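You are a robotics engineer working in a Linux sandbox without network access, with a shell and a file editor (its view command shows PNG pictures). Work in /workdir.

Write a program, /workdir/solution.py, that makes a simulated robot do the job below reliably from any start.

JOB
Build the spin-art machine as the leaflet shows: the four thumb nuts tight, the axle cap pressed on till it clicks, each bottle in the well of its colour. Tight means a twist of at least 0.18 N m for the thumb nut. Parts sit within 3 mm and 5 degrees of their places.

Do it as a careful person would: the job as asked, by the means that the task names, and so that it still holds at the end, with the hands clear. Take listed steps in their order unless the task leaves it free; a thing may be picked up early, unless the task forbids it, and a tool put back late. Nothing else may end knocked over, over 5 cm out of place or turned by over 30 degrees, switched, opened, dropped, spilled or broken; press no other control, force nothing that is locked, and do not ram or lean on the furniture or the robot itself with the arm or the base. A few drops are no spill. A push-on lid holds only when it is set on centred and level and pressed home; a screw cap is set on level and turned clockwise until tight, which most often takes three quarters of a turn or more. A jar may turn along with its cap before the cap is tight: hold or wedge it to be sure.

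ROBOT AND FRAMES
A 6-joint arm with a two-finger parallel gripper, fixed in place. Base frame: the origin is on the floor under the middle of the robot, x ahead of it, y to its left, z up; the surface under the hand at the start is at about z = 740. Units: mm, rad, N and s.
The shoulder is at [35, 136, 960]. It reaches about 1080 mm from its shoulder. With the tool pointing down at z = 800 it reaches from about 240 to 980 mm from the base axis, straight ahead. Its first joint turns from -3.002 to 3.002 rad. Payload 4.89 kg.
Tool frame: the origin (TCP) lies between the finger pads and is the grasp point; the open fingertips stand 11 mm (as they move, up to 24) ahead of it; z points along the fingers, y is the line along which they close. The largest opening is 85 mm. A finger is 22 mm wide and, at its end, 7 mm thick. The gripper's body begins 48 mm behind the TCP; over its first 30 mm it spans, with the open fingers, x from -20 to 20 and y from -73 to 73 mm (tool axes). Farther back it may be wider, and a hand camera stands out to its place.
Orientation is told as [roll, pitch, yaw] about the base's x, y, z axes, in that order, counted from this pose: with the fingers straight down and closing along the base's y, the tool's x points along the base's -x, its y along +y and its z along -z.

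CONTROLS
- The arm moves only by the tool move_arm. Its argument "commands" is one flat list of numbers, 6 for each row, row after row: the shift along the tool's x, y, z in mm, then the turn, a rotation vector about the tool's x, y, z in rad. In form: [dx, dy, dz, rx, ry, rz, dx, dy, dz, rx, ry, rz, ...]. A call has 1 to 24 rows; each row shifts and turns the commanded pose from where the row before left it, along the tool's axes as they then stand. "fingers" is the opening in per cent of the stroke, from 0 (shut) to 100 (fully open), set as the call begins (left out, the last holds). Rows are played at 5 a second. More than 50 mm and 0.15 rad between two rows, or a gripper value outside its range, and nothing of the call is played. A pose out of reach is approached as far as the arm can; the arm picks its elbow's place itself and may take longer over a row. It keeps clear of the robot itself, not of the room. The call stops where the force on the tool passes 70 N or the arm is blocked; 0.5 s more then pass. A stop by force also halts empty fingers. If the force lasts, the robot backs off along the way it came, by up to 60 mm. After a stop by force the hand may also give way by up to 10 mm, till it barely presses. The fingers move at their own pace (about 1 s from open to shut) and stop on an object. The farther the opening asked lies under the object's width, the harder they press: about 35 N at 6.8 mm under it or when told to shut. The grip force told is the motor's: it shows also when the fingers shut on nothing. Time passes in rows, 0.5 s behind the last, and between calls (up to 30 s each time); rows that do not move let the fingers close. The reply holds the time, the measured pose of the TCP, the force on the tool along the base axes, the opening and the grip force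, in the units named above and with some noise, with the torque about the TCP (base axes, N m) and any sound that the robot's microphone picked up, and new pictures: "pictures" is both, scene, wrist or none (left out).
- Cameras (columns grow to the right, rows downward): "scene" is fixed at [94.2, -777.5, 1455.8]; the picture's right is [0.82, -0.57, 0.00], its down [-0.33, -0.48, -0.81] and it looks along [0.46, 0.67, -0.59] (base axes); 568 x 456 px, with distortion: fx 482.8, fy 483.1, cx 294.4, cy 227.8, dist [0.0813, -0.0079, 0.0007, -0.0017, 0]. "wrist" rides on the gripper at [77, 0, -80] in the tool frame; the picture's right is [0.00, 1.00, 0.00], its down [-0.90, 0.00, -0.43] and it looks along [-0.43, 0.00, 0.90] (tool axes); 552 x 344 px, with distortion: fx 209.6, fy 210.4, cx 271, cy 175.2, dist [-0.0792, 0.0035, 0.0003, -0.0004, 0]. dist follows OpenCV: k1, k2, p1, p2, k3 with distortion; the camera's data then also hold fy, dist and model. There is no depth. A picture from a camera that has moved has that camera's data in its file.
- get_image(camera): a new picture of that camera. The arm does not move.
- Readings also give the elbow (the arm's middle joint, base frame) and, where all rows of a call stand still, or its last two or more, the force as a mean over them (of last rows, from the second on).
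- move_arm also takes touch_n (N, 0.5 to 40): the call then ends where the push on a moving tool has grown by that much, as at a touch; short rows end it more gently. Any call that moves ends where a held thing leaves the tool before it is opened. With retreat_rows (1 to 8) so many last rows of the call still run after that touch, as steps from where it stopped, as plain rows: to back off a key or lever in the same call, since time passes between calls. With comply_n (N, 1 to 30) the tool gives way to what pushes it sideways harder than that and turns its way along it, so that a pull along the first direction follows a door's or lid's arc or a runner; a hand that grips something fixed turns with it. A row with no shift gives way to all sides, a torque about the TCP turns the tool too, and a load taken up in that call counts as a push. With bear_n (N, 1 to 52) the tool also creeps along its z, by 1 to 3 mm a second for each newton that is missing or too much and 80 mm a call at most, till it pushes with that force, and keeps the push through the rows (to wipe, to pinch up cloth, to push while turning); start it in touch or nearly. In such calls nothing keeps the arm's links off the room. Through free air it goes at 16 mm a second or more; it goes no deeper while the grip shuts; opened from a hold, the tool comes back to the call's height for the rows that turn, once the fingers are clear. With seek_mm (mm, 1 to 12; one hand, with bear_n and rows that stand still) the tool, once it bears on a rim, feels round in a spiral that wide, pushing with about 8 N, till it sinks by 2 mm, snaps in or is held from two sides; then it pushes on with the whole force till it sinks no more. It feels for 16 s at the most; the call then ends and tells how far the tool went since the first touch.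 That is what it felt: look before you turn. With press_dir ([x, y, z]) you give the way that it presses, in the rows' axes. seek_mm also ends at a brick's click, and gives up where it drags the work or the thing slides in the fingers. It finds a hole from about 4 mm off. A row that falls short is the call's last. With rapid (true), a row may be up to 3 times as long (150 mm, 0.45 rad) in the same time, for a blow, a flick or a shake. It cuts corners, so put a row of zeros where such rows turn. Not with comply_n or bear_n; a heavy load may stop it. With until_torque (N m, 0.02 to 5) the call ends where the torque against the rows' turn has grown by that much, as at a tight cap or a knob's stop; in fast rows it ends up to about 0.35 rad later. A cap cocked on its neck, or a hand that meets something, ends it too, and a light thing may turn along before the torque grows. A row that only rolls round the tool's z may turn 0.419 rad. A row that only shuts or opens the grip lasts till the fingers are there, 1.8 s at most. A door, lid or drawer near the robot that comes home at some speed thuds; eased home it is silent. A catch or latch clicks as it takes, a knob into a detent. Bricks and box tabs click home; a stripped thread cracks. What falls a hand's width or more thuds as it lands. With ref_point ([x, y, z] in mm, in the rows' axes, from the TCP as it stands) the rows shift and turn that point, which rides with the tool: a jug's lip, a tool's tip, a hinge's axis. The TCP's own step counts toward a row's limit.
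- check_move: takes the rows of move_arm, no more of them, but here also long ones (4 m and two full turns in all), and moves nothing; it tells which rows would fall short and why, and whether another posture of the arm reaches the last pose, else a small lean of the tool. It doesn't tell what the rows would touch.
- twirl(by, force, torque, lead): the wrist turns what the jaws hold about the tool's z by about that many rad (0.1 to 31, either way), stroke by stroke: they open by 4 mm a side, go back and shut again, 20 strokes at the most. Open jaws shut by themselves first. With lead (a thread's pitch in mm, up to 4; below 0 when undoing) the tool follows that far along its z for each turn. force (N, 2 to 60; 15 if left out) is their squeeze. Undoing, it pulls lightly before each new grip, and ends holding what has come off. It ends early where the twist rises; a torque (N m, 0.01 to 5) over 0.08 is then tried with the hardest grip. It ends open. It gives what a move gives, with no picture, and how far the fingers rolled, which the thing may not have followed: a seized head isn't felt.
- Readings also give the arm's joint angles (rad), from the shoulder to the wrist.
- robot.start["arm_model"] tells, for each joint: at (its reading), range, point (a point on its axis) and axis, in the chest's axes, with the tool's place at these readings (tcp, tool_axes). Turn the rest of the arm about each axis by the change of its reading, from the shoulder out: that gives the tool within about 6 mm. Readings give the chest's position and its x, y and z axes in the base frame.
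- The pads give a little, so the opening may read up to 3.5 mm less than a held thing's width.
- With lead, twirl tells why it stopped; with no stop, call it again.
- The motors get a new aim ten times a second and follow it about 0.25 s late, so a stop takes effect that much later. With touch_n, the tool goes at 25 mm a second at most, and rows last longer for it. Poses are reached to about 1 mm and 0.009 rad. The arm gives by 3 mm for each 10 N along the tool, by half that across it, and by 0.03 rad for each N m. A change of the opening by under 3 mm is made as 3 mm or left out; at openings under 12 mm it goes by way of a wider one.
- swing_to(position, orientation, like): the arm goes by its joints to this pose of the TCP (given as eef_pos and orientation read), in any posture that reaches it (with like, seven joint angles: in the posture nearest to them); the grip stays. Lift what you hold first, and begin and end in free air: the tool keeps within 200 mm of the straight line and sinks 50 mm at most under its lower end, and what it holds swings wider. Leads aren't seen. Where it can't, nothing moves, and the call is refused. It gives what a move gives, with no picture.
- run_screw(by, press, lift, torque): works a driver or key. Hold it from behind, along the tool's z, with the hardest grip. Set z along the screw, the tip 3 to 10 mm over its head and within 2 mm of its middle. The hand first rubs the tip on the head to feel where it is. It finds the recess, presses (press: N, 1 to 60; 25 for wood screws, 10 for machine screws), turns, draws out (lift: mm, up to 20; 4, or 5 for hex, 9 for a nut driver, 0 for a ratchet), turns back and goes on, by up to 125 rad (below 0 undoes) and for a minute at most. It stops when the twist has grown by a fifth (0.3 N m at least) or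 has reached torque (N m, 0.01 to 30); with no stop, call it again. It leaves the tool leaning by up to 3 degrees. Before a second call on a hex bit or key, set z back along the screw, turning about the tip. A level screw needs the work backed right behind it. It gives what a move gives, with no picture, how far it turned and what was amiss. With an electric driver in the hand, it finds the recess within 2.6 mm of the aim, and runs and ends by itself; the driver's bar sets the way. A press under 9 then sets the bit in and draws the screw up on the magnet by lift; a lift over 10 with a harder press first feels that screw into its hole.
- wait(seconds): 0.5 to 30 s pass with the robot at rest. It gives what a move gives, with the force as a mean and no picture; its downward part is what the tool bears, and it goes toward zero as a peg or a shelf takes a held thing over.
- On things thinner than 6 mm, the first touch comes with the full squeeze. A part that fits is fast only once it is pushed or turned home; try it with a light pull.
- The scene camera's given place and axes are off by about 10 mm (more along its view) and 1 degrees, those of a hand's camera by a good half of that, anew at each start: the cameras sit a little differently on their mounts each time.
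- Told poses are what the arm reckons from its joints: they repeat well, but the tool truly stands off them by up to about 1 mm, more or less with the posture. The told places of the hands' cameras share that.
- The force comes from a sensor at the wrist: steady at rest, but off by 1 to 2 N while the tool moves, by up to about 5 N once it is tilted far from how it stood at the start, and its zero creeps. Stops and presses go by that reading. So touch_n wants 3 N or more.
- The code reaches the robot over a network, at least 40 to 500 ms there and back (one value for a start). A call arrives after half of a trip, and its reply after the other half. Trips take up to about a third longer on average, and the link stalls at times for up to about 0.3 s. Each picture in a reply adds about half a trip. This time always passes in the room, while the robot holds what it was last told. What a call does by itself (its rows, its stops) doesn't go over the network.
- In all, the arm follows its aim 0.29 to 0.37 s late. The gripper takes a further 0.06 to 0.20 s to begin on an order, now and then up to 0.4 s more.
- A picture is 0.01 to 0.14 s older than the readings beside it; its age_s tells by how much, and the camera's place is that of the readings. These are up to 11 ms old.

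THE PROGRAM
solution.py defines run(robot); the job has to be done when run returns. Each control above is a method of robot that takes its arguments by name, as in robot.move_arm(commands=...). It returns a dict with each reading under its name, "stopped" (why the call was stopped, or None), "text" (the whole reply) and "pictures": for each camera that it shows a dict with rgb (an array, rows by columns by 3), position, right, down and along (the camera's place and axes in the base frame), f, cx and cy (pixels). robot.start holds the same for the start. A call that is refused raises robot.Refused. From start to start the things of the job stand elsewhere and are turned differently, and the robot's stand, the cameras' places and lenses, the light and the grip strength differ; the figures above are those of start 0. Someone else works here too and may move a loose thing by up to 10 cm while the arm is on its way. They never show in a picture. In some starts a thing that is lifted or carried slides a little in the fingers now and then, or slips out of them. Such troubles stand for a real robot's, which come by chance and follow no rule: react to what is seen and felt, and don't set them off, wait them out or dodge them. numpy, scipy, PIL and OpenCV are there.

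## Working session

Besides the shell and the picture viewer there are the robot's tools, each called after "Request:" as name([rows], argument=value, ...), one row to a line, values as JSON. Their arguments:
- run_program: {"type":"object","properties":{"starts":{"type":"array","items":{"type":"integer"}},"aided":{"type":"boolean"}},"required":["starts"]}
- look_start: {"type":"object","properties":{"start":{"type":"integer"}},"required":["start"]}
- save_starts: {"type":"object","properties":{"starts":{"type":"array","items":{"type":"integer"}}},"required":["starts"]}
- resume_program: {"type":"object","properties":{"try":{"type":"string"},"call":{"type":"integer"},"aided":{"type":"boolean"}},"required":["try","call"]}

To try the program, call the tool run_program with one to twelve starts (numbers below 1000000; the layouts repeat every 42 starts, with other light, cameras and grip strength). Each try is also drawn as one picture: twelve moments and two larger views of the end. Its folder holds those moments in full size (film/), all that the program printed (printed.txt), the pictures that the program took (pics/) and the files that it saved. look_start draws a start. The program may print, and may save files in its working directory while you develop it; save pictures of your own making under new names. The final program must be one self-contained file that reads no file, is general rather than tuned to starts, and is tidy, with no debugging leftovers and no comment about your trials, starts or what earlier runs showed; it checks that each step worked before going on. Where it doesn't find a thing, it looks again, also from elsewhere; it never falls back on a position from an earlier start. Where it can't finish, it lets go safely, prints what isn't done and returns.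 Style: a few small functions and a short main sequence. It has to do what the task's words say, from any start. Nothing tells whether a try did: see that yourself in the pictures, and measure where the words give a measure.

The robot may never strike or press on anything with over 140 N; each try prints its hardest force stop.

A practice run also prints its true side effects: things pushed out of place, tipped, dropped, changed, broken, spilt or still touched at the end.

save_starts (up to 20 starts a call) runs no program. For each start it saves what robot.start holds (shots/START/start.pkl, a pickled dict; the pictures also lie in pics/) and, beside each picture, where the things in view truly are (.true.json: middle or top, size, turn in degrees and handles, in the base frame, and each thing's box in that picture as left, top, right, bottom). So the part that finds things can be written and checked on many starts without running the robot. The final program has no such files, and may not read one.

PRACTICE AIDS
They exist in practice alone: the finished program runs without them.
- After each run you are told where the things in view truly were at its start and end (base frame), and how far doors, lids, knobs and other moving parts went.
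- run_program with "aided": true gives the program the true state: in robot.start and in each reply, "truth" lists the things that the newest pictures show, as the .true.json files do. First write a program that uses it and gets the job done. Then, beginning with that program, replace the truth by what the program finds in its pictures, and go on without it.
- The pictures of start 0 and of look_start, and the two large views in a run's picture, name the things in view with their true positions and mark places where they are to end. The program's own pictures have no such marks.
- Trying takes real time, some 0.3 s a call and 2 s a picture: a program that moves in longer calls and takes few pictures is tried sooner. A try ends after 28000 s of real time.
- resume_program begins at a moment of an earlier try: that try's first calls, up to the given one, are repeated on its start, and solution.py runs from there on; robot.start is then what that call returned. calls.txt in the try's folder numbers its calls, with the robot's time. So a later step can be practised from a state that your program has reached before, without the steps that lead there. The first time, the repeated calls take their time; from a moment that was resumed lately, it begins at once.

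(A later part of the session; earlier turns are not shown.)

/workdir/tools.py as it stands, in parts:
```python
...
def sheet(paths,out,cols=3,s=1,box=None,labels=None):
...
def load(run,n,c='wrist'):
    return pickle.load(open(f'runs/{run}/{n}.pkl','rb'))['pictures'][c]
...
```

```bash
cd /workdir; cat src/p5.py
```

```text
# ---------------------------------------------------------------- finding, taking and moving parts

GAP = 10
LEANS = np.radians([-66, 35])
NO_LOAD = np.zeros((0, 3))


def fingertips(width):
    reach, tip = width / 2 + 7.5, finger_length(width)
    return box_points(((-11, -reach, tip), (11, reach, tip)), 999)


def grip_pose(part, grip, pitch=0.0):
    """The tool's pose for a grip; pitch is the angle between the fingers and the part's axis."""
    height = grip.tip + 8 * max(np.cos(pitch), 0) + 11 * abs(np.sin(pitch))
    pose = part.pose @ hand(grip.x, grip.y, height, grip.turn, pitch) @ frame(z=8 - finger_length(grip.width))
    return raised(pose, max(part.outside()[:, 2].min() + 1.5 - carry(pose, fingertips(grip.width))[:, 2].min(), 0))


def hover_pose(pose):
    return raised(pose, max(TABLE + 118 - pose[2, 3], 55))


def can_stand(pitch):
    """Whether the hand can lean far enough to stand up a part that it holds at this pitch."""
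    return LEANS[0] - .2 < pitch < LEANS[1] + .2


def best_seat(room, part, seat, held, width):
    """The cost and the pose of the tool that puts a held part on its seat with the most room."""
    poses = [seat @ frame(turn=turn) @ np.linalg.inv(held) for turn in np.arange(0, 6.2, part.kind.period or PI / 6)]
    return min(((room.cost(pose, width), pose) for pose in poses), key=lambda option: option[0])


class Handler:
    """Works on one part at a time. held: its pose in the tool's frame, while the hand has it."""

    def __init__(self, arm, bench):
        self.arm, self.bench = arm, bench
        self.part, self.held, self.failed = None, None, []

    def room(self):
        return Room(self.bench.heights(without=self.part))

    def travel(self, goal, opening=None):
        """Goes to a pose: an empty hand well above all things, a held part low and slowly."""
        arm = self.arm
        if self.held is None:
            way = Room(self.bench.heights()).way(arm.pose, goal, max(arm.width, opening or 0), NO_LOAD, 60)
            arm.go(*way, step=45, opening=opening)
        else:
            arm.go(*self.room().way(arm.pose, goal, arm.width, carry(self.held, self.part.shell), 15), step=26)

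    def inspect(self):
        """Looks at the machine from above, and notes where it now stands."""
        for dx, z, yaw in ((30, 935, 0), (0, 980, 1.2), (0, 980, -1.2)):
            self.travel(hand(self.bench.board[0, 3] + dx, self.bench.board[1, 3], z, yaw), opening=85)
            if self.bench.track(self.arm.look()):
                return

    def circle(self, spot, rise):
        """Three pictures of a spot, from different sides."""
        room, views = self.room(), []
        turns = np.array([-1.9, 0, 1.9]) * (-1 if posture(self.arm.pose)[2] > 0 else 1)
        for yaw in posture(hand(*spot))[0] + turns:
            pose = hand(*spot, yaw) @ frame(25, 0, -rise)
            while room.cost(drawn_in(pose), 85) % BARRED > 1 and pose[2, 3] < CRUISE:
                pose = raised(pose, 10)
            self.travel(drawn_in(pose), opening=85)
            views.append(self.arm.look())
        return views

    def suspects(self, floors):
        """Spots where a lost part may be: where it was last known, then what looks like it on the whole table."""
        part, tried = self.part, []
        if part.pose is not NOWHERE:
            yield np.r_[part.middle()[:2], self.bench.table + 40]
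        views = look_around(self.arm, self.bench.board)
        poses = guesses(part.kind, views, floors, partial(self.bench.may_hold, part, 0, np.inf))[:300]
        for pose in sorted(poses, key=lambda pose: -lock(views, part.kind.tubes, pose, 3.6)[1]):
            if len(tried) < 4 and all(apart(pose, other) > 80 for other in tried):
                tried.append(pose)
                yield carry(pose, part.shell.mean(0))

    def find(self, seat):
        """Searches for the part, which may lie anywhere and any way up."""
        part, bench = self.part, self.bench
        floors = np.r_[[bench.table] * 6, bench.table + 4, bench.board[2, 3] + np.array([0, 0, 12, 36, 36]), seat[2, 3]]
        for spot in self.suspects(floors):
            for rise in (120, 75, 75):
                views, allowed = self.circle(spot, rise), partial(bench.may_hold, part, spot, rise + 20)
                pose = examine(part.kind, views, [seat, *guesses(part.kind, views, floors, allowed)], allowed)
                if pose is None:
                    SAY('EXAMINE', spot, rise, 'nothing')
                    break
                SAY('EXAMINE', spot, rise, pose[:3, 3], 'tilt', round(np.degrees(tilt(pose)), 1), 'foot', round(carry(pose, part.shell)[:, 2].min(), 1), round(lock(views, part.kind.tubes, pose, 0)[1], 2))
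                before, spot = spot, carry(pose, part.shell.mean(0))
                if rise < 100 and np.linalg.norm(spot - before) < 30:
                    part.pose, part.views = pose, views
                    return
        raise Trouble(f'the {part.name} is not to be found')

    def grip_options(self, room, grips, pitches):
        """The grips that the arm can take, as (cost, grip, pitch), the best first."""
        options = []
        for grip in grips:
            for pitch in pitches:
                pose = grip_pose(self.part, grip, pitch)
                lean, roll = stance(pose)[4:]
                if LEANS[0] < lean < LEANS[1] and abs(roll) < .4 and within_reach(hover_pose(pose)):
                    repeats = sum(apart(pose, other) < 12 and np.abs(pose - other)[:3, :3].max() < .3 for other in self.failed)
                    options.append((room.cost(pose, grip.width + GAP) + 10 * abs(pitch) + 30 * abs(roll)
                                    + 400 * (not can_stand(pitch)) + 600 * repeats, grip, pitch))
        return sorted(option for option in options if option[0] < BARRED)[:16]

    def plan_grip(self, seat):
        """A grip for mounting the part if there is room for one, else one for moving it; with its pitch."""
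        part, room = self.part, self.room()

        def with_seat(option):
            held = np.linalg.inv(grip_pose(part, option[1])) @ part.pose
            return option[0] + .2 * best_seat(room, part, seat, held, option[1].width + GAP)[0]

        options = self.grip_options(room, part.kind.grips, [0.0]) if part.upright() else []
        if options and options[0][0] < MARGINS[0]:
            SAY('plan', part.name, part.pose[:2, 3], 'cost', round(options[0][0], 1))
            return min(options, key=with_seat)[1:]
        pitches = [pitch for pitch in np.radians(np.arange(-180, 180, 5)) if abs(abs(pitch) - tilt(part.pose)) < -LEANS[0]]
        for cost, grip, pitch in self.grip_options(room, part.kind.grips + part.kind.spare, pitches):
            if self.arm.can_reach(grip_pose(part, grip, pitch)):
                SAY('plan lean', part.name, part.pose[:2, 3], 'cost', round(cost, 1), np.array(grip), np.degrees(pitch), np.degrees(stance(grip_pose(part, grip, pitch))[3:]))
                return grip, pitch
        raise Trouble(f'the {part.name} is out of reach')

    def sight(self):
        """Looks for the part, upright on the table, from where the hand is, and updates its pose."""
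        part, view = self.part, self.arm.look()
        taken = self.bench.covered(without=part)
        found = sightings(part.kind, [view], self.bench.table,
                          lambda xy: (np.hypot(*(xy - part.pose[:2, 3]).T) < 190) & ~taken[cells(xy)], 1)
        SAY('sight', [(p[:2, 3], round(float(s), 2)) for p, s in found])
        pose, score = max(found, key=lambda entry: entry[1] - apart(entry[0], part.pose) / 400, default=(None, 0))
        if score > 1.1:
            pose = best_turn([view], part.kind, fit([view], part.kind.tubes, pose, ON_TABLE)[0])
            pose = fit([view], part.kind.tubes, pose, ON_TABLE, (1.5, 1.5))[0]
        if score <= 1.1 or lock([view], part.kind.tubes, pose, 0)[1] < FOUND:
            raise Trouble(f'the {part.name} is not where it was')
        if apart(pose, part.pose) > 10: SAY('MOVED', part.name, round(apart(pose, part.pose)))
        SAY('fit', pose[:3, 3], round(np.degrees(heading(pose)), 1), round(lock([view], part.kind.tubes, pose, 0)[1], 2))
        part.pose, part.views = pose, [view]

    def approach(self, seat):
        """Brings the open hand over the part. Gives the grip and its pitch."""
        part = self.part
        for _ in range(4):
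            grip, pitch = self.plan_grip(seat)
            planned = grip_pose(part, grip, pitch)
            self.travel(hover_pose(planned), opening=grip.width + GAP + 1.5)
            if len(part.views) > 1:
                return grip, pitch
            self.sight()
            grip = min((like for like in part.kind.grips + part.kind.spare if like.width == grip.width),
                       key=lambda like: np.abs((grip_pose(part, like, pitch) - planned) * (100, 100, 100, 1)).sum())
            if apart(grip_pose(part, grip, pitch), planned) < 8:
                return grip, pitch
        raise Trouble(f'the {part.name} does not stay put')

    def pick(self, seat):
        """Takes the part. Tells whether the hand holds it as it must for mounting."""
        arm, part = self.arm, self.part
        grip, pitch = self.approach(seat)
        pose, upright = grip_pose(part, grip, pitch), part.upright()
        self.failed.append(pose)
        over = part.outside()[:, 2].max() + 8 - carry(pose, fingertips(grip.width))[:, 2].min()
        arm.go(hover_pose(pose), raised(pose, over), step=25)
        if arm.move(pose, step=4, touch_n=5) and arm.pose[2, 3] > pose[2, 3] + 3:
            raise Trouble('something is in the way of the fingers')
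        close, old = arm.look(), part.pose
        if upright:
            part.pose = fit([*part.views, close], part.kind.tubes, part.pose, (1, 1, 1.5, 0, 0, .03))[0]
            part.pose = best_turn([close], part.kind, part.pose)
        support = lock([close], part.kind.tubes, part.pose, 2.4)[1]
        SAY('close', (part.pose - old)[:3, 3], 'tool', (np.linalg.inv(arm.pose) @ part.pose)[:3, 3], 'turn', round(np.degrees(wrap(heading(part.pose) - heading(old))), 2), round(support, 2))
        if support < .18:
            raise Trouble(f'the {part.name} is not between the fingers')
        held = np.linalg.inv(arm.pose) @ part.pose
        arm.grip(grip.width - 10)
        if abs(arm.width - grip.width) > 3.5 or arm.width < 1.5:
            raise Trouble(f'the {part.name} is not in the fingers')
        self.held, part.views = held, []
        self.failed.pop()
        return upright and pitch == 0 and grip in part.kind.grips

    def let_go(self, gap=7):
        self.arm.grip(max(self.arm.width + 1.5 + gap, 13))
        self.held = None
        self.arm.go(raised(self.arm.pose, 30), step=10)

    def free_poses(self, lean, want):
        """Poses of the tool, at this lean, that put the held part on bare table; want is the room wished for."""
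        arm, room = self.arm, self.room()
        space = cv2.distanceTransform(np.uint8((room.heights == 0) & self.bench.top), cv2.DIST_L2, 5) * CELL
        load = carry(self.held, self.part.shell)
        spots = cell_points(self.bench.table)[::8, ::8].reshape(-1, 3)
        out = np.hypot(*(spots - SHOULDER)[:, :2].T)
        spare = space[cells(spots)] - np.ptp(self.part.shell[:, 1]) / 2
        rating = np.linalg.norm(spots - carry(arm.pose, load.mean(0)), axis=1) - 8 * np.minimum(spare, want)
        fine = (out > 400) & (out < 850) & (spare > 25)
        for spot in spots[fine][rating[fine].argsort()][:400]:
            yaw = stance(arm.pose)[3] + posture(hand(*spot))[0] - posture(arm.pose)[0]
            for turn in sorted(np.arange(-3, 3.1, .5), key=abs):
                pose = hand(0, 0, 0, yaw + turn, lean)
                lowest = carry(pose, np.vstack([load, fingertips(arm.width)]))[:, 2].min()
                pose[:3, 3] = spot - (*carry(pose, load.mean(0))[:2], lowest)
                if space[cells(carry(pose, load))].min() > 22 and room.cost(pose, arm.width + GAP) < 5:
                    yield pose

    def set_aside(self, seat):
        """Puts the held part down on a free spot: upright if the hand can lean that far, else on its side."""
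        arm, part = self.arm, self.part
        pitch = np.arctan2(-self.held[0, 2], -self.held[2, 2])
        upright = can_stand(pitch)
        lean = np.clip(pitch if upright else pitch - np.sign(pitch) * PI / 2, *LEANS)
        pose = next((pose for pose in self.free_poses(lean, 45 if upright else 110) if arm.can_reach(pose)), None)
        if pose is None:
            raise Trouble('there is no free spot on the table')
        SAY('aside', (pose @ self.held)[:3, 3], 'pitch', round(np.degrees(pitch)), np.degrees(stance(pose)[3:]), 'tilt', round(np.degrees(tilt(pose @ self.held))))
        self.travel(raised(pose, 12))
        stopped = arm.move(raised(pose, -6), step=1.5, touch_n=3)
        part.pose = pose @ self.held
        if upright:
            part.pose = frame(*part.pose[:2, 3], self.bench.table, heading(part.pose))
        self.let_go(GAP)
        if not upright:
            self.find(seat)
```

```bash
cd /workdir; cat src/p6.py src/dev.py exp/e8.py; cat sec.sh
```

```text
# ---------------------------------------------------------------- building

class Builder(Handler):
    def measure_hold(self):
        """Looks how the part sits in the fingers, since it may have slid."""
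        view, tubes = self.arm.look(), self.part.kind.tubes
        pose, share = fit([view], tubes, view.tool @ self.held, IN_HAND, (6, 4, 2.5, 1.5, 1.5), carry(view.tool, (0, 0, 12)))
        now = np.linalg.inv(view.tool) @ pose
        SAY('in hand', now[:3, 3], 'change', (now - self.held)[:3, 3], np.degrees(Rotation.from_matrix((now @ np.linalg.inv(self.held))[:3, :3]).as_rotvec()), round(lock([view], tubes, pose, 0)[1], 2))
        self.held = now

    def height_over(self, seat):
        return (self.arm.pose @ self.held - seat)[2, 3]

    def sink(self, seat, push):
        """Lowers the held part, and feels for the hole where it is caught. Tells whether it came down."""
        arm = self.arm
        arm.move(raised(arm.pose, -self.height_over(seat) - 3), step=2.5, touch_n=push)
        SAY('RESULT', self.part.name, 'gap', round(self.height_over(seat), 1), (arm.pose @ self.held - seat)[:2, 3])
        for attempt in range(4):
            if 2.5 < self.height_over(seat) < 9:
                self.measure_hold()
            if self.height_over(seat) < 2.5:
                return True
            if attempt < 3:
                arm.play([STILL] * 2, bear_n=1.25 * push, seek_mm=3)
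                SAY('SEEK gap', round(self.height_over(seat), 1), (arm.pose @ self.held - seat)[:2, 3], str(arm.reply['stopped'])[18:40])
        return False

    def twist_to(self, angle, rise=0):
        """Turns the held part about its axis to this heading."""
        here = self.arm.pose @ self.held
        self.arm.go(here @ frame(z=rise, turn=wrap(angle - heading(here))) @ np.linalg.inv(self.held))

    def insert(self, step, seat):
        """Brings the held part over its seat and down onto it. Gives the seat, turned as the part went on."""
        arm, depth = self.arm, step.entry - step.seat
        cost, pose = best_seat(self.room(), self.part, seat, self.held, arm.width + 8)
        seat = pose @ self.held
        self.travel(raised(pose, depth + 18))
        self.measure_hold()
        pose = seat @ np.linalg.inv(self.held)
        if step.name != 'cover':
            pose = hand(*stance(pose)[:4])
            pose = frame(*(seat - pose @ self.held)[:3, 3]) @ pose
        for rise in (12, 7, 3):
            arm.go(raised(pose, depth + rise))
        SAY('seat cost', round(cost, 1), 'err', stance(arm.pose) - stance(raised(pose, depth + 3)))
        for twist in np.radians((0, *step.twists)):
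            if twist:
                SAY('TWIST', np.degrees(twist))
                arm.go(raised(arm.pose, 3))
                self.twist_to(heading(seat) + twist, 3)
            if self.sink(seat, step.push):
                return seat @ frame(turn=twist)
        raise Trouble(f'the {step.name} does not go on')

    def run_down(self, seat, free_turn):
        """Spins a nut down its stud, fast for the turn that is sure to be free and then slowly, until it resists."""
        arm, turned = self.arm, 0
        low = raised(arm.pose, -self.height_over(seat) - NUT_TRAVEL)
        self.held = None
        while turned < 60:
            start = arm.reply['joint angles'][-1]
            fast = turned < free_turn - .5
            end = min(2.9, start + free_turn - turned) if fast else 2.9
            stopped = arm.roll_to(end, .41 if fast else .13, opening=15, until_torque=.12)
            turned += arm.reply['joint angles'][-1] - start
            if stopped:
                SAY('TURNED', round(turned, 1), arm.reply['wrist_torque'])
                if turned < free_turn - 6:
                    raise Trouble('the thumb nut stops too early')
                return
            if end == 2.9:
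                arm.roll_to(-2.9, .41, opening=35)
                if arm.pose[2, 3] > low[2, 3] + 1.5:
                    arm.go(raised(arm.pose, low[2, 3] - arm.pose[2, 3]))
        raise Trouble('the thumb nut does not take')

    def tighten(self):
        """Twists a seated nut with the hardest grip, and reads the twist. Weak fingers slip before the first aim."""
        arm = self.arm
        for aim in (.27, .22, .2, .19, .19):
            arm.roll_to(min(arm.reply['joint angles'][-1], 1), .41, opening=35)
            idle = arm.reply['wrist_torque'][2]
            arm.grip(0)
            if arm.width < 22:
                raise Trouble('the thumb nut is not in the fingers')
            stopped = arm.roll_to(arm.reply['joint angles'][-1] + .68, .03, until_torque=aim)
            SAY('TIGHT', aim, idle, arm.reply['wrist_torque'][2], arm.reply['gripper_force'], bool(stopped))
            if stopped:
                return
        raise Trouble('the thumb nut is not tight')

    def press_cap(self):
        """Presses on the cap with the shut fingertips, harder and harder, until it clicks."""
        arm = self.arm
        top = hand(*carry(self.part.pose, (0, 0, 15 + finger_length(0))), stance(arm.pose)[3])
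        arm.go(raised(top, max(arm.pose[2, 3] - top[2, 3], 12)), opening=0)
        arm.go(raised(top, 6))
        arm.move(raised(top, -4), step=2, touch_n=4)
        pushed = 0
        while 'snap' not in arm.sounds and arm.reply['ft_force'][2] < 56 and pushed < 32:
            arm.play([[0, 0, 2.5, 0, 0, 0], STILL])
            pushed += 2.5
        SAY('PRESS', pushed, arm.reply['ft_force'], arm.sounds)
        arm.play([[0, 0, -pushed / 3 - 8, 0, 0, 0]] * 3)
        arm.grip(30)
        if 'snap' not in arm.sounds:
            raise Trouble('the axle cap did not click')

    def seat_of(self, step):
        keys = [heading(part.pose) - heading(self.bench.board) for part in self.bench.mounted if part.name == step.key]
        return self.bench.board @ frame(*step.place, step.seat, wrap(sum(keys), PI / 3))

    def fetch(self, seat):
        """Takes the part the way it is mounted, by way of a free spot if it has to."""
        for _ in range(5):
            if self.pick(seat):
                return
            self.set_aside(seat)
        raise Trouble(f'the {self.part.name} cannot be taken upright')

    def put_on(self, step):
        """Puts the part on its seat, lets go, and makes sure that it is there."""
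        arm, part, seat = self.arm, self.part, self.seat_of(step)
        self.fetch(seat)
        arm.sounds = ''
        seat = self.insert(step, seat)
        if step.name == 'crank':
            seat = frame(*seat[:3, 3], heading(self.bench.board))
            self.twist_to(heading(seat))
        part.pose = frame(*(arm.pose @ self.held)[:2, 3], seat[2, 3], heading(seat))
        if step.name == 'thumb nut':
            self.run_down(seat, 35)
            self.tighten()
            seat = raised(seat, -NUT_TRAVEL)
        self.let_go()
        if step.name == 'axle cap':
            self.press_cap()
        self.confirm(seat)

    def confirm(self, seat):
        """Checks in a close picture that the part stands on its seat, wherever the board has slid."""
        part, bench, close = self.part, self.bench, self.arm.look()
        part.pose = seat
        bench.loose.remove(part)
        bench.mounted.append(part)
        self.inspect()
        seen, support = lock([close], part.kind.tubes, part.pose, 2.4)
        SAY('after', (seen - part.pose)[:2, 3], round(support, 2))
        if support < FOUND:
            bench.loose.append(bench.mounted.pop())
            raise Trouble(f'the {part.name} does not look right')

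    def finish(self, step):
        """Completes the step for a part that was found on its seat."""
        part, seat = self.part, self.seat_of(step)
        if step.name == 'thumb nut':
            self.pick(seat)
            self.run_down(seat, 0)
            self.tighten()
            self.let_go()
        if step.name == 'axle cap':
            self.travel(hand(*carry(part.pose, (0, 0, 70))))
            self.press_cap()
        self.bench.loose.remove(part)
        self.bench.mounted.append(part)

    def holding(self):
        return self.held is not None and self.arm.reply['gripper_force'] > 3 and self.arm.width > 1.5

    def recover(self, step):
        """After trouble: frees the hand and finds out where the part is."""
        if self.holding():
            self.set_aside(self.seat_of(step))
            self.inspect()
        else:
            if self.held is not None:
                self.part.pose = self.arm.pose @ self.held
            self.let_go()
            self.inspect()
            self.find(self.seat_of(step))

    def mount(self, step):
        """Does a step of the leaflet, with new attempts after trouble. Tells whether it is done."""
        seat, self.failed = self.seat_of(step), []
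        alike = [part for part in self.bench.loose if part.name == step.name]
        self.part = min(alike, key=lambda part: apart(part.pose, seat))
        for attempt in range(8):
            try:
                if attempt or self.part.pose is NOWHERE:
                    self.recover(step)
                if self.part.sits_on(self.seat_of(step)):
                    SAY('FINISH')
                    self.finish(step)
                else:
                    self.put_on(step)
                return True
            except (Trouble, self.arm.robot.Refused) as trouble:
                SAY('TROUBLE', str(trouble)[:70], self.arm.pose[:3, 3], self.arm.sounds)
                print(f'{step.name}: {trouble}')
        if self.holding():
            self.set_aside(seat)
        return False


# ---------------------------------------------------------------- getting ready

def find_board(arm):
    for x, y in ((560, 130), (680, 130), (560, -100), (560, 350), (440, 130)):
        arm.go(hand(x, y, 1100), opening=85)
        board = rough_board(arm.look())
        if board is not None:
            return board
    raise Trouble('the board is not to be seen')


def feel_height(arm, spot):
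    above = hand(*spot[:3, 3], wrap(heading(spot) + PI / 2, PI)) @ frame(z=-finger_length(0))
    arm.go(raised(above, 100), opening=0)
    arm.go(raised(above, 14))
    touched = arm.move(raised(above, -8), step=1, touch_n=4)
    height = arm.pose[2, 3] - finger_length(0)
    arm.go(raised(above, 100))
    if not touched:
        raise Trouble('the board is not felt')
    return height


def set_up(arm):
    """Finds the board, the camera's true place on the hand, and the parts."""
    board = find_board(arm)
    wide, close = look_around(arm, board), []
    for z, yaw in ((1000, 0), (890, 0), (890, 1.3), (890, 2.4), (890, -1.3)):
        arm.go(hand(*board[:2, 3], z, yaw))
        close.append(arm.look())
    board, arm.trim, _ = fit_board(wide + close, board, arm.trim, calibrate=True)
    collars = [sum(view.read(view.colour('brass'), view.project(carry(pose, ring(8, AROUND, 9, *AXLE)))).sum()
                   for view in close) for pose in (board, board @ frame(turn=PI))]
    board = board @ frame(turn=PI * np.argmax(collars))
    board[2, 3] = feel_height(arm, board @ frame(-20, 45))
    board, arm.trim, agree = fit_board(wide + close, board, arm.trim, calibrate=True)
    SAY('board', board[:3, 3], np.degrees(heading(board)), arm.trim, agree)
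    if agree < 400:
        raise Trouble('the board is not seen well enough')
    bench = Bench(board)
    bench.survey(wide, [step.name for step in STEPS])
    return bench


def withdraw(arm):
    """Opens the hand and lifts it clear of everything."""
    arm.grip(arm.width + GAP)
    arm.move(drawn_in(raised(arm.pose, max(1020 - arm.pose[2, 3], 0))))


def run(robot):
    arm, steps = Arm(robot), list(STEPS)
    try:
        builder = Builder(arm, set_up(arm))
        while steps and builder.mount(steps[0]):
            steps.pop(0)
    except (Trouble, robot.Refused) as trouble:
        print(f'Stopped: {trouble}')
    withdraw(arm)
    print('Not done: ' + ', '.join(step.name for step in steps) if steps else 'The machine is built.')




class Log:
    """dev only: prints every call and keeps replies with pictures"""
    def __init__(s,robot): s.r=robot; s.start=robot.start; s.Refused=robot.Refused; s.n=0; s.f=open('log.txt','w')
    def __getattr__(s,name):
        def call(**k):
            import pickle
            r=getattr(s.r,name)(**k); s.n+=1
            if name=='check_move':
                if 'every row' not in r['text']: s.say('CHECK',r['text'][:200].replace('\n',' '))
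                return r
            kk={a:(round(b,2) if isinstance(b,float) else b) for a,b in k.items() if a!='commands'}
            t=r['text'].split('\n')
            extra=[l for l in t if not l.startswith('stopped in') and not any(l.startswith(p) for p in('clock','eef_pos','orientation','ft_force','wrist_torque','width','gripper_force','joint','elbow','mean force','chest'))]
            print(f"#{s.n} {name} n={len(k.get('commands',[]))//6} {kk} -> t={r.get('clock')} p={r.get('eef_pos')} o={r.get('orientation')} F={r.get('mean force') or r.get('ft_force')} T={r.get('wrist_torque')} w={r.get('width')} g={r.get('gripper_force')} stop={r['stopped']} {' | '.join(extra)[:400]}",file=s.f,flush=True)
            if r.get('pictures'): pickle.dump(dict(r),open(f'r{s.n}.pkl','wb'))
            return r
        return call
    def say(s,*a): print('   ',*a,file=s.f,flush=True)
np.set_printoptions(precision=2,suppress=True,linewidth=200)
LOG=[None]
def SAY(*a):
    if LOG[0]: LOG[0].say(*a)
    elif LOG[1:]: print('   ',*a)
STATE=None
OPT={}
def keep(B,i):
    import pickle
    b=B.bench
    pickle.dump(dict(i=i,trim=B.arm.trim,board=b.board,loose=[(p.name,p.pose) for p in b.loose],mounted=[(p.name,p.pose) for p in b.mounted],others=b.others,top=b.top),open(f'state{i}.pkl','wb'))
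    SAY('STATE',i,'call',B.arm.robot.n)
def begin(robot):
    robot=LOG[0]=Log(robot);arm=Arm(robot);first=0
    if STATE:
        import pickle,zlib,base64
        s=pickle.loads(zlib.decompress(base64.b64decode(STATE)));first=s['i'];arm.trim=s['trim'];b=Bench(s['board'])
        b.loose=[Part(*x) for x in s['loose']];b.mounted=[Part(*x) for x in s['mounted']];b.others=s['others'];b.top=s.get('top',b.top)
    else: b=set_up(arm)
    return Builder(arm,b),first
def run(robot):
    B,first=begin(robot)
    for i,step in list(enumerate(STEPS))[first:]:
        keep(B,i);SAY('=====',step.name)
        if not B.mount(step): SAY('GIVE UP');break
    else: SAY('DONE')
    withdraw(B.arm)
#!/bin/bash
# sec.sh run stateIndex [n lines] [all]
if [ -n "$4" ]; then sed -n "/STATE $2 call/,/STATE $(($2+1)) call/p" runs/$1/log.txt | sed 's/stop=stopped/S/; s/move_arm //; s/stop=None//; s/; the commanded pose.*//' | cut -c1-210 | head -${3:-30}
else sed -n "/STATE $2 call/,/STATE $(($2+1)) call/p" runs/$1/log.txt | grep -v '^#' | grep -v CHECK | cut -c5-170 | head -${3:-30}; fi
```

```bash
cd /workdir; cat dv.py tools.py o21.py o28.py o29.py
```

```text
import sys,pickle,json,time,re,glob
for k in sorted(glob.glob("/workdir/src/p?.py")): exec(open(k).read())
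exec(open("/workdir/src/dev.py").read())
from tools import sheet
np.set_printoptions(precision=2,suppress=True,linewidth=200)
def rep(run,n): return pickle.load(open(f'/workdir/runs/{run}/r{n}.pkl','rb'))
def nums(s): return np.array([float(x) for x in re.findall(r'-?\d+\.?\d*(?:e-?\d+)?',s)])
def info(run):
    l=[l for l in open(f'/workdir/runs/{run}/log.txt') if l.strip().startswith('board')][0];x=nums(l.split('np.')[0])
    return frame(*x[:3],np.radians(x[3])),x[4:10]
def marks(run,key):
    """(last picture number, step name, line) for log lines starting with key"""
    out=[];n=0;name=''
    for l in open(f'/workdir/runs/{run}/log.txt'):
        if l.startswith('#') and 'pictures' in l[:90]: n=int(l[1:].split()[0])
        t=l.strip()
        if t.startswith('====='): name=t[6:]
        if t.startswith(key): out.append((n,name,t))
    return out
def draw(v,tubes,pose,w=380,pad=10,gain=True,dots=True):
    P,_=outline(tubes,carry(np.linalg.inv(pose),v.eye));uv=v.project(carry(pose,P));ok=v.read(v.free,uv)>0
    lo=np.clip(uv.min(0)-pad,0,[540,330]).astype(int);hi=np.clip(uv.max(0)+pad,lo+8,[551,343]).astype(int)
    s=w/(hi-lo).max();im=v.picture['rgb'][lo[1]:hi[1],lo[0]:hi[0],::-1].astype(np.float32)
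    im=np.uint8(255*np.clip(im/np.percentile(im,99.5),0,1)**.7);im=cv2.resize(im,None,fx=s,fy=s,interpolation=cv2.INTER_CUBIC)
    if dots:
      for p,o in zip(uv,ok): cv2.circle(im,tuple(np.round(((p-lo+0.5)*s-0.5)*4).astype(int)),3,(255,255,0) if o else (255,0,255),-1,cv2.LINE_AA,2)
    return im
import cv2, numpy as np, pickle, json, glob, os
def up(path, out, s=3, box=None):
    im=cv2.imread(path)
    if box: im=im[box[1]:box[3], box[0]:box[2]]
    cv2.imwrite(out, cv2.resize(im,None,fx=s,fy=s,interpolation=cv2.INTER_CUBIC))
def sheet(paths,out,cols=3,s=1,box=None,labels=None):
    ims=[]
    for i,p in enumerate(paths):
        im=cv2.imread(p) if isinstance(p,str) else p
        if box: im=im[box[1]:box[3], box[0]:box[2]]
        im=cv2.resize(im,None,fx=s,fy=s,interpolation=cv2.INTER_CUBIC)
        t=labels[i] if labels else (p[-30:] if isinstance(p,str) else str(i))
        cv2.putText(im,t,(3,14),0,0.45,(0,0,0),3);cv2.putText(im,t,(3,14),0,0.45,(255,255,255),1)
        ims.append(im)
    h=max(i.shape[0] for i in ims);w=max(i.shape[1] for i in ims)
    rows=(len(ims)+cols-1)//cols
    o=np.zeros((rows*h,cols*w,3),np.uint8)
    for i,im in enumerate(ims):
        o[i//cols*h:i//cols*h+im.shape[0], i%cols*w:i%cols*w+im.shape[1]]=im
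    cv2.imwrite(out,o)
def load(run,n,c='wrist'):
    return pickle.load(open(f'runs/{run}/{n}.pkl','rb'))['pictures'][c]
def bgr(p): return p['rgb'][:,:,::-1].copy()
from dv import *
def crop(v,p,r=28,w=330):
    uv=v.project(np.array([p],float))[0];d=np.linalg.norm(v.eye-p);k=r*210/d
    M=np.float32([[w/2/k,0,w/2-uv[0]*w/2/k],[0,w/2/k,w/2-uv[1]*w/2/k]])
    im=cv2.warpAffine(v.picture['rgb'][:,:,::-1].astype(np.float32),M,(w,w),flags=cv2.INTER_CUBIC)
    return np.uint8(255*np.clip(im/np.percentile(im,99.5),0,1)**.6)
if __name__=='__main__':
  ims=[]
  run='015_start5';b,trim=info(run)
  for n in (45,47,49,85,87,89): ims.append(crop(View(rep(run,n),trim),np.array([416,208,750.]),32))
  ims.append(crop(View(rep(run,36),trim),np.array([584,24,746.]),22))
  ims.append(crop(View(rep(run,69),trim),np.array([584,121.7,746.]),22))
  run='015_start6';b,trim=info(run)
  ns=[m for m in marks(run,'EXAMINE')];print(ns[:2])
  for n in (ns[1][0]-4,ns[1][0]-2,ns[1][0]): ims.append(crop(View(rep(run,n),trim),np.array([408,-317,746.]),20))
  n=marks(run,'close')[0][0];ims.append(crop(View(rep(run,n),trim),np.array([399.8,-98.5,746.]),20))
  sheet(ims,'v/a.png',4)
from dv import *
def bench_of(run,i):
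    s=pickle.load(open(f'runs/{run}/state{i}.pkl','rb'));b=Bench(s['board']);b.loose=[Part(*x) for x in s['loose']];b.mounted=[Part(*x) for x in s['mounted']];b.others=s['others'];b.top=s['top'];return b
def hmap(b):
    h=b.heights();im=cv2.applyColorMap(np.uint8(np.clip((h-735)*1.2,0,255)*(h>0)),cv2.COLORMAP_TURBO);im[~b.top&(h==0)]=0
    return np.ascontiguousarray(im[::-1,::-1][40:,20:])
if __name__=='__main__':
  ims=[]
  for s in (13,14):
    run=f'016_start{s}';ims.append(cv2.resize(hmap(bench_of(run,0)),None,fx=.75,fy=.75))
    ims.append(cv2.imread(sorted(glob.glob(f'runs/{run}/film/*'))[0]))
  ims.append(rep('016_start13',171)['pictures']['wrist']['rgb'][:,:,::-1].copy());ims.append(rep('016_start14',142)['pictures']['wrist']['rgb'][:,:,::-1].copy())
  sheet(ims,'v/a.png',2)
from o28 import *
class A: pass
def why(room,q,w):
    links,f=room.points(q,w);out=[]
    for nm,P in (('forearm',links[:len(FOREARM)]),('body',links[len(FOREARM):]),('fingers',f)):
        d=room.heights[cells(P)]-P[:,2];k=d>0
        if k.any(): i=d.argmax();out.append(f'{nm} n={k.sum()} by {d.max():.0f} at {P[i].round()}')
    return '; '.join(out)
if __name__=='__main__':
 for run,xy in (('016_start13',(974,450)),('016_start14',(904,620))):
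    b=bench_of(run,6);H=Handler(A(),b);H.part=min(b.loose,key=lambda p:apart(p.pose,frame(*xy)))
    if apart(H.part.pose,frame(*xy))>20: b=bench_of(run,5);H=Handler(A(),b);H.part=min(b.loose,key=lambda p:apart(p.pose,frame(*xy)))
    b.loose=[p for p in b.loose if p.name!='spacer' or p is H.part];room=H.room()
    print(run,H.part.pose[:3,3],b.board[:2,3])
    pitches=np.radians(np.arange(-65,40,5))
    for c,g,p in H.grip_options(room,H.part.kind.grips,pitches)[:12]:
        q=grip_pose(H.part,g,p);print(round(c),np.degrees(stance(q)[3:]).round(),round(stretch(q)),round(posture(q)[2],2),why(room,q,28))
```

```bash
cd /workdir; python - <<'P'
import cv2,glob
from tools import sheet
ps=['start0/pics/000_scene.png']+[sorted(glob.glob(f'runs/016_start{s}/film/*'))[0] for s in (13,14,18)]
sheet(ps,'v/a.png',2,s=1.5)
P
ls shots | head -50; ls shots/13 shots/13/pics 2>/dev/null; python -c "
import json;d=json.load(open('/workdir/shots/13/pics/000_scene.true.json'));print(json.dumps(d)[:2500])"
```

```text
0
1
10
11
12
13
14
15
16
17
18
19
2
20
21
22
23
24
25
26
27
28
29
3
30
31
32
33
34
35
36
37
38
39
4
40
41
42
43
5
6
7
8
9
shots/13:
pics
start.pkl

shots/13/pics:
000_scene.json
000_scene.png
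000_scene.true.json
000_wrist.json
000_wrist.png
000_wrist.true.json
{"time_s": 0.0, "things": [{"name": "spindle gear", "centre": [730.0, -274.0, 769.0], "size": [40.0, 40.0, 58.0], "yaw": 129.0, "tilt": 0, "foot_top_z": [740.0, 797.0], "box": [413, 331, 432, 357]}, {"name": "double gear", "centre": [566.0, -184.0, 755.0], "size": [83.0, 83.0, 30.0], "yaw": -122.0, "tilt": 0, "foot_top_z": [740.0, 770.0], "box": [317, 323, 356, 356]}, {"name": "crank gear", "centre": [586.0, -29.0, 765.0], "size": [95.0, 95.0, 51.0], "yaw": -89.0, "tilt": 0, "foot_top_z": [740.0, 791.0], "box": [298, 272, 337, 304]}, {"name": "spacer", "centre": [973.0, 451.0, 756.0], "size": [18.0, 18.0, 32.0], "yaw": 129.0, "tilt": 0, "foot_top_z": [740.0, 772.0]}, {"name": "spacer", "centre": [813.0, 241.0, 756.0], "size": [18.0, 18.0, 32.0], "yaw": 144.0, "tilt": 0, "foot_top_z": [740.0, 772.0], "box": [351, 190, 358, 203]}, {"name": "spacer", "centre": [787.0, 325.0, 756.0], "size": [18.0, 18.0, 32.0], "yaw": -27.0, "tilt": 0, "foot_top_z": [740.0, 772.0], "box": [329, 176, 337, 188]}, {"name": "spacer", "centre": [861.0, 451.0, 756.0], "size": [18.0, 18.0, 32.0], "yaw": 175.0, "tilt": 0, "foot_top_z": [740.0, 772.0], "box": [335, 147, 342, 159]}, {"name": "gear cover", "centre": [678.0, 470.0, 750.0], "size": [280.0, 160.0, 20.0], "yaw": 0.0, "tilt": 0, "foot_top_z": [740.0, 760.0], "box": [228, 144, 334, 192]}, {"name": "splash guard", "centre": [756.0, -75.0, 760.0], "size": [136.0, 136.0, 40.0], "yaw": -93.0, "tilt": 0, "foot_top_z": [740.0, 780.0], "box": [362, 251, 420, 303]}, {"name": "turntable", "centre": [874.0, -253.0, 750.0], "size": [92.0, 92.0, 20.0], "yaw": -124.0, "tilt": 0, "foot_top_z": [740.0, 760.0], "box": [453, 302, 497, 340]}, {"name": "round canvas", "centre": [845.0, 640.0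, 748.0], "size": [56.0, 56.0, 16.0], "yaw": 36.0, "tilt": 0, "foot_top_z": [740.0, 756.0], "box": [302, 119, 319, 131]}, {"name": "crank", "centre": [485.0, 243.0, 760.0], "size": [59.0, 30.0, 40.0], "yaw": 150.0, "tilt": 0, "foot_top_z": [740.0, 780.0], "box": [231, 216, 254, 233]}, {"name": "dropper bottle", "centre": [381.0, 513.0, 780.0], "size": [27.0, 27.0, 80.0], "yaw": 62.0, "tilt": 0, "foot_top_z": [740.0, 820.0], "box": [173, 157, 185, 183]}, {"name": "dropper bottle", "centre": [620.0, 617.0, 780.0], "size": [27.0, 27.0, 80.0], "yaw": 85.0, "tilt": 0, "foot_top_z": [740.0, 820.0], "box": [242, 122, 251, 147]}, {"name": "thumb nut", "centre": [436.0, 452.0, 746.0], "size": [26.0, 26.0, 13.0], "yaw": -98.0, "tilt": 0, "foot_top_z": [740.0, 753.0], "
```

View /workdir/v/a.png

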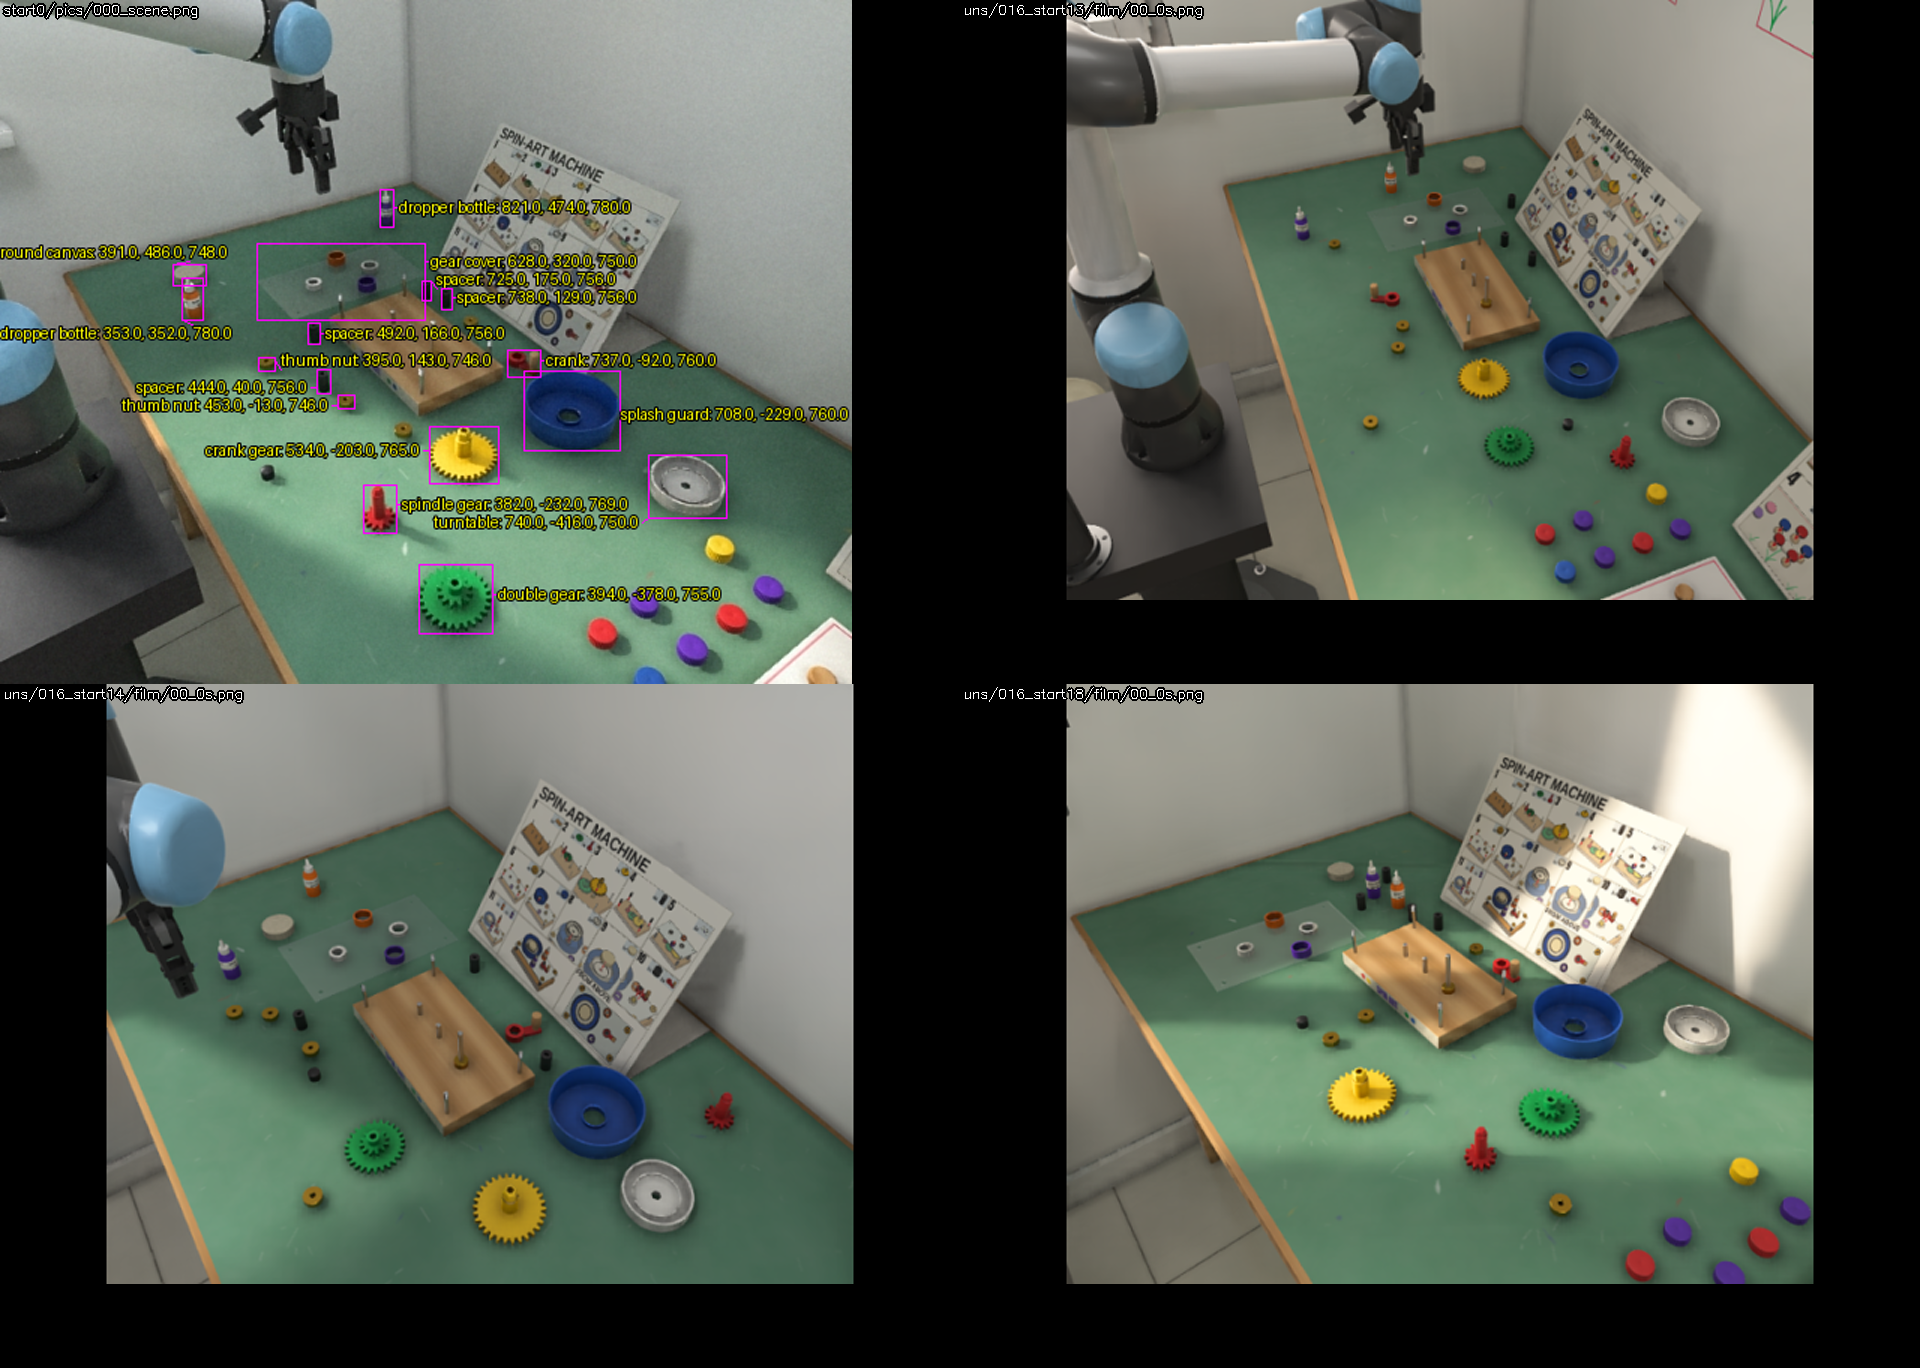

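```bash
cd /workdir; python o28.py; python o29.py; python - <<'P'
import json,glob,numpy as np
# things far out, per layout
for s in range(44):
    T={}
    for f in glob.glob(f'/workdir/shots/{s}/pics/*.true.json'):
        for t in json.load(open(f))['things']: T[(t['name'],tuple(t['centre']))]=t
    far=[(n,c[:2]) for (n,c) in T if np.hypot(c[0]-60,c[1])>940]
    lf=[(n,c,T[n,c]['size'],T[n,c]['yaw']) for (n,c) in T if 'leaf' in n or 'instr' in n]
    print(s,len(T),far,lf)
P
```

```text
016_start13 [974.59 449.68 739.62] [657.65 190.05]
5706 [170. -55.   0.] 791 -2.75 forearm n=6 by 42 at [655. 246. 783.]; fingers n=18 by 149 at [946. 395. 803.]
5826 [170. -45.   0.] 795 -2.69 fingers n=25 by 159 at [953. 394. 805.]
6016 [170. -50.   0.] 792 -2.72 forearm n=6 by 9 at [660. 242. 806.]; fingers n=21 by 156 at [949. 394. 804.]
6257 [170. -40.   0.] 800 -2.67 fingers n=29 by 170 at [956. 393. 806.]
11052 [180. -35.   0.] 796 -2.83 fingers n=96 by 198 at [970. 391. 806.]
11052 [180. -40.   0.] 786 -2.84 fingers n=96 by 190 at [966. 391. 806.]
11068 [180. -45.   0.] 779 -2.86 fingers n=96 by 183 at [963. 391. 805.]
11182 [180. -50.   0.] 775 -2.88 forearm n=2 by 22 at [655. 247. 802.]; fingers n=96 by 180 at [959. 391. 804.]
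11883 [180. -55.   0.] 773 -2.9 forearm n=14 by 37 at [663. 255. 779.]; fingers n=96 by 173 at [956. 391. 803.]
13307 [10. 30.  0.] 799 0.15 body n=15 by 59 at [920. 397. 837.]; fingers n=122 by 206 at [970. 389. 798.]
13553 [10. 35. -0.] 786 0.14 body n=15 by 66 at [924. 398. 838.]; fingers n=127 by 205 at [974. 390. 801.]
14863 [170. -60.   0.] 794 -2.79 forearm n=154 by 67 at [651. 250. 758.]; fingers n=17 by 147 at [943. 395. 801.]
016_start14 [904.38 620.65 739.62] [607.82 340.33]
3320 [190. -50.   0.] 804 -2.87 forearm n=2 by 22 at [601. 403. 802.]; fingers n=5 by 23 at [837. 549. 805.]
7596 [190. -55.   0.] 802 -2.9 forearm n=36 by 37 at [616. 400. 779.]; fingers n=6 by 27 at [847. 551. 789.]
14728 [-130.  -40.    0.] 800 2.8 forearm n=4 by 13 at [849. 314. 847.]; body n=99 by 111 at [895. 544. 833.]; fingers n=64 by 210 at [921. 549. 786.]
16091 [-130.  -45.    0.] 791 2.82 forearm n=6 by 22 at [842. 303. 826.]; body n=109 by 117 at [886. 533. 819.]; fingers n=83 by 209 at [920. 548. 783.]
17856 [-130.  -50.    0.] 785 2.84 forearm n=18 by 33 at [836. 294. 803.]; body n=118 by 117 at [878. 524. 803.]; fingers n=108 by 217 at [919. 547. 779.]
17914 [-120.  -40.    0.] 807 2.63 forearm n=12 by 40 at [865. 295. 852.]; body n=177 by 143 at [904. 535. 825.]; fingers n=59 by 213 at [931. 548. 793.]
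18385 [190. -60.   0.] 803 -2.92 forearm n=254 by 70 at [611. 401. 755.]; fingers n=8 by 29 at [846. 550. 783.]
19896 [-120.  -45.    0.] 799 2.65 forearm n=16 by 50 at [858. 282. 830.]; body n=206 by 149 at [901. 531. 819.]; fingers n=85 by 218 at [930. 546. 788.]
21818 [-130.  -55.    0.] 782 2.87 forearm n=90 by 49 at [614. 271. 780.]; body n=147 by 123 at [871. 516. 785.]; fingers n=129 by 218 at [919. 546. 774.]
21929 [-120.  -50.    0.] 793 2.68 forearm n=30 by 64 at [854. 270. 808.]; body n=235 by 154 at [891. 514. 794.]; fingers n=108 by 222 at [929. 545. 784.]
25759 [-120.  -55.    0.] 791 2.72 forearm n=120 by 84 at [851. 260. 784.]; body n=266 by 159 at [890. 512. 785.]; fingers n=130 by 227 at [928. 544. 779.]
26538 [-110.  -50.    0.] 806 2.5 forearm n=48 by 101 at [874. 252. 815.]; body n=397 by 190 at [910. 513. 794.]; fingers n=102 by 217 at [932. 547. 789.]
0 16 [] []
1 16 [] []
2 16 [('dropper bottle', (772.0, 615.0))] []
3 16 [('spacer', (994.0, 451.0)), ('round canvas', (790.0, 648.0)), ('dropper bottle', (907.0, 658.0))] []
4 16 [] []
5 16 [('turntable', (979.0, -310.0)), ('dropper bottle', (946.0, 504.0))] []
6 16 [('spacer', (924.0, 491.0))] []
7 16 [('spacer', (850.0, 546.0))] []
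8 16 [('spacer', (988.0, 421.0)), ('round canvas', (895.0, 548.0))] []
9 16 [('round canvas', (895.0, 620.0))] []
10 16 [] []
11 16 [('spacer', (897.0, 521.0)), ('spacer', (923.0, 420.0)), ('dropper bottle', (770.0, 631.0))] []
12 16 [] []
13 16 [('spacer', (973.0, 451.0)), ('round canvas', (845.0, 640.0))] []
14 16 [('dropper bottle', (609.0, 813.0))] []
15 16 [('turntable', (1029.0, -343.0)), ('dropper bottle', (1036.0, 353.0))] []
16 16 [('spacer', (948.0, 359.0)), ('splash guard', (943.0, -361.0))] []
17 16 [('round canvas', (764.0, 686.0)), ('dropper bottle', (904.0, 570.0))] []
18 16 [('spacer', (901.0, 477.0)), ('turntable', (1012.0, -215.0)), ('round canvas', (839.0, 561.0))] []
19 16 [('round canvas', (780.0, 627.0)), ('dropper bottle', (849.0, 694.0))] []
20 16 [('spacer', (991.0, 450.0)), ('round canvas', (942.0, 546.0))] []
21 16 [('spacer', (967.0, 536.0)), ('spacer', (904.0, 457.0)), ('dropper bottle', (810.0, 634.0))] []
22 16 [('round canvas', (902.0, 507.0)), ('crank', (1037.0, -163.0)), ('dropper bottle', (833.0, 576.0))] []
23 16 [('spacer', (900.0, 451.0))] []
24 16 [('spacer', (876.0, 485.0)), ('round canvas', (796.0, 636.0))] []
25 16 [('spacer', (940.0, 491.0)), ('round canvas', (926.0, 570.0))] []
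26 16 [('round canvas', (991.0, 473.0)), ('dropper bottle', (835.0, 585.0))] []
27 16 [('spacer', (850.0, 553.0)), ('round canvas', (972.0, 427.0)), ('dropper bottle', (785.0, 629.0))] []
28 16 [] []
29 16 [] []
30 16 [] []
31 16 [('spacer', (972.0, 526.0)), ('round canvas', (731.0, 689.0))] []
32 16 [('spacer', (935.0, 447.0)), ('turntable', (977.0, -310.0)), ('dropper bottle', (823.0, 571.0))] []
33 16 [('round canvas', (885.0, 517.0))] []
34 16 [('spacer', (982.0, 449.0)), ('round canvas', (845.0, 696.0))] []
35 16 [('gear cover', (941.0, 471.0))] []
36 16 [('dropper bottle', (964.0, 501.0))] []
37 16 [('dropper bottle', (812.0, 698.0))] []
38 16 [] []
39 16 [] []
40 16 [('spacer', (992.0, 416.0))] []
41 16 [] []
42 16 [] []
43 16 [] []
```

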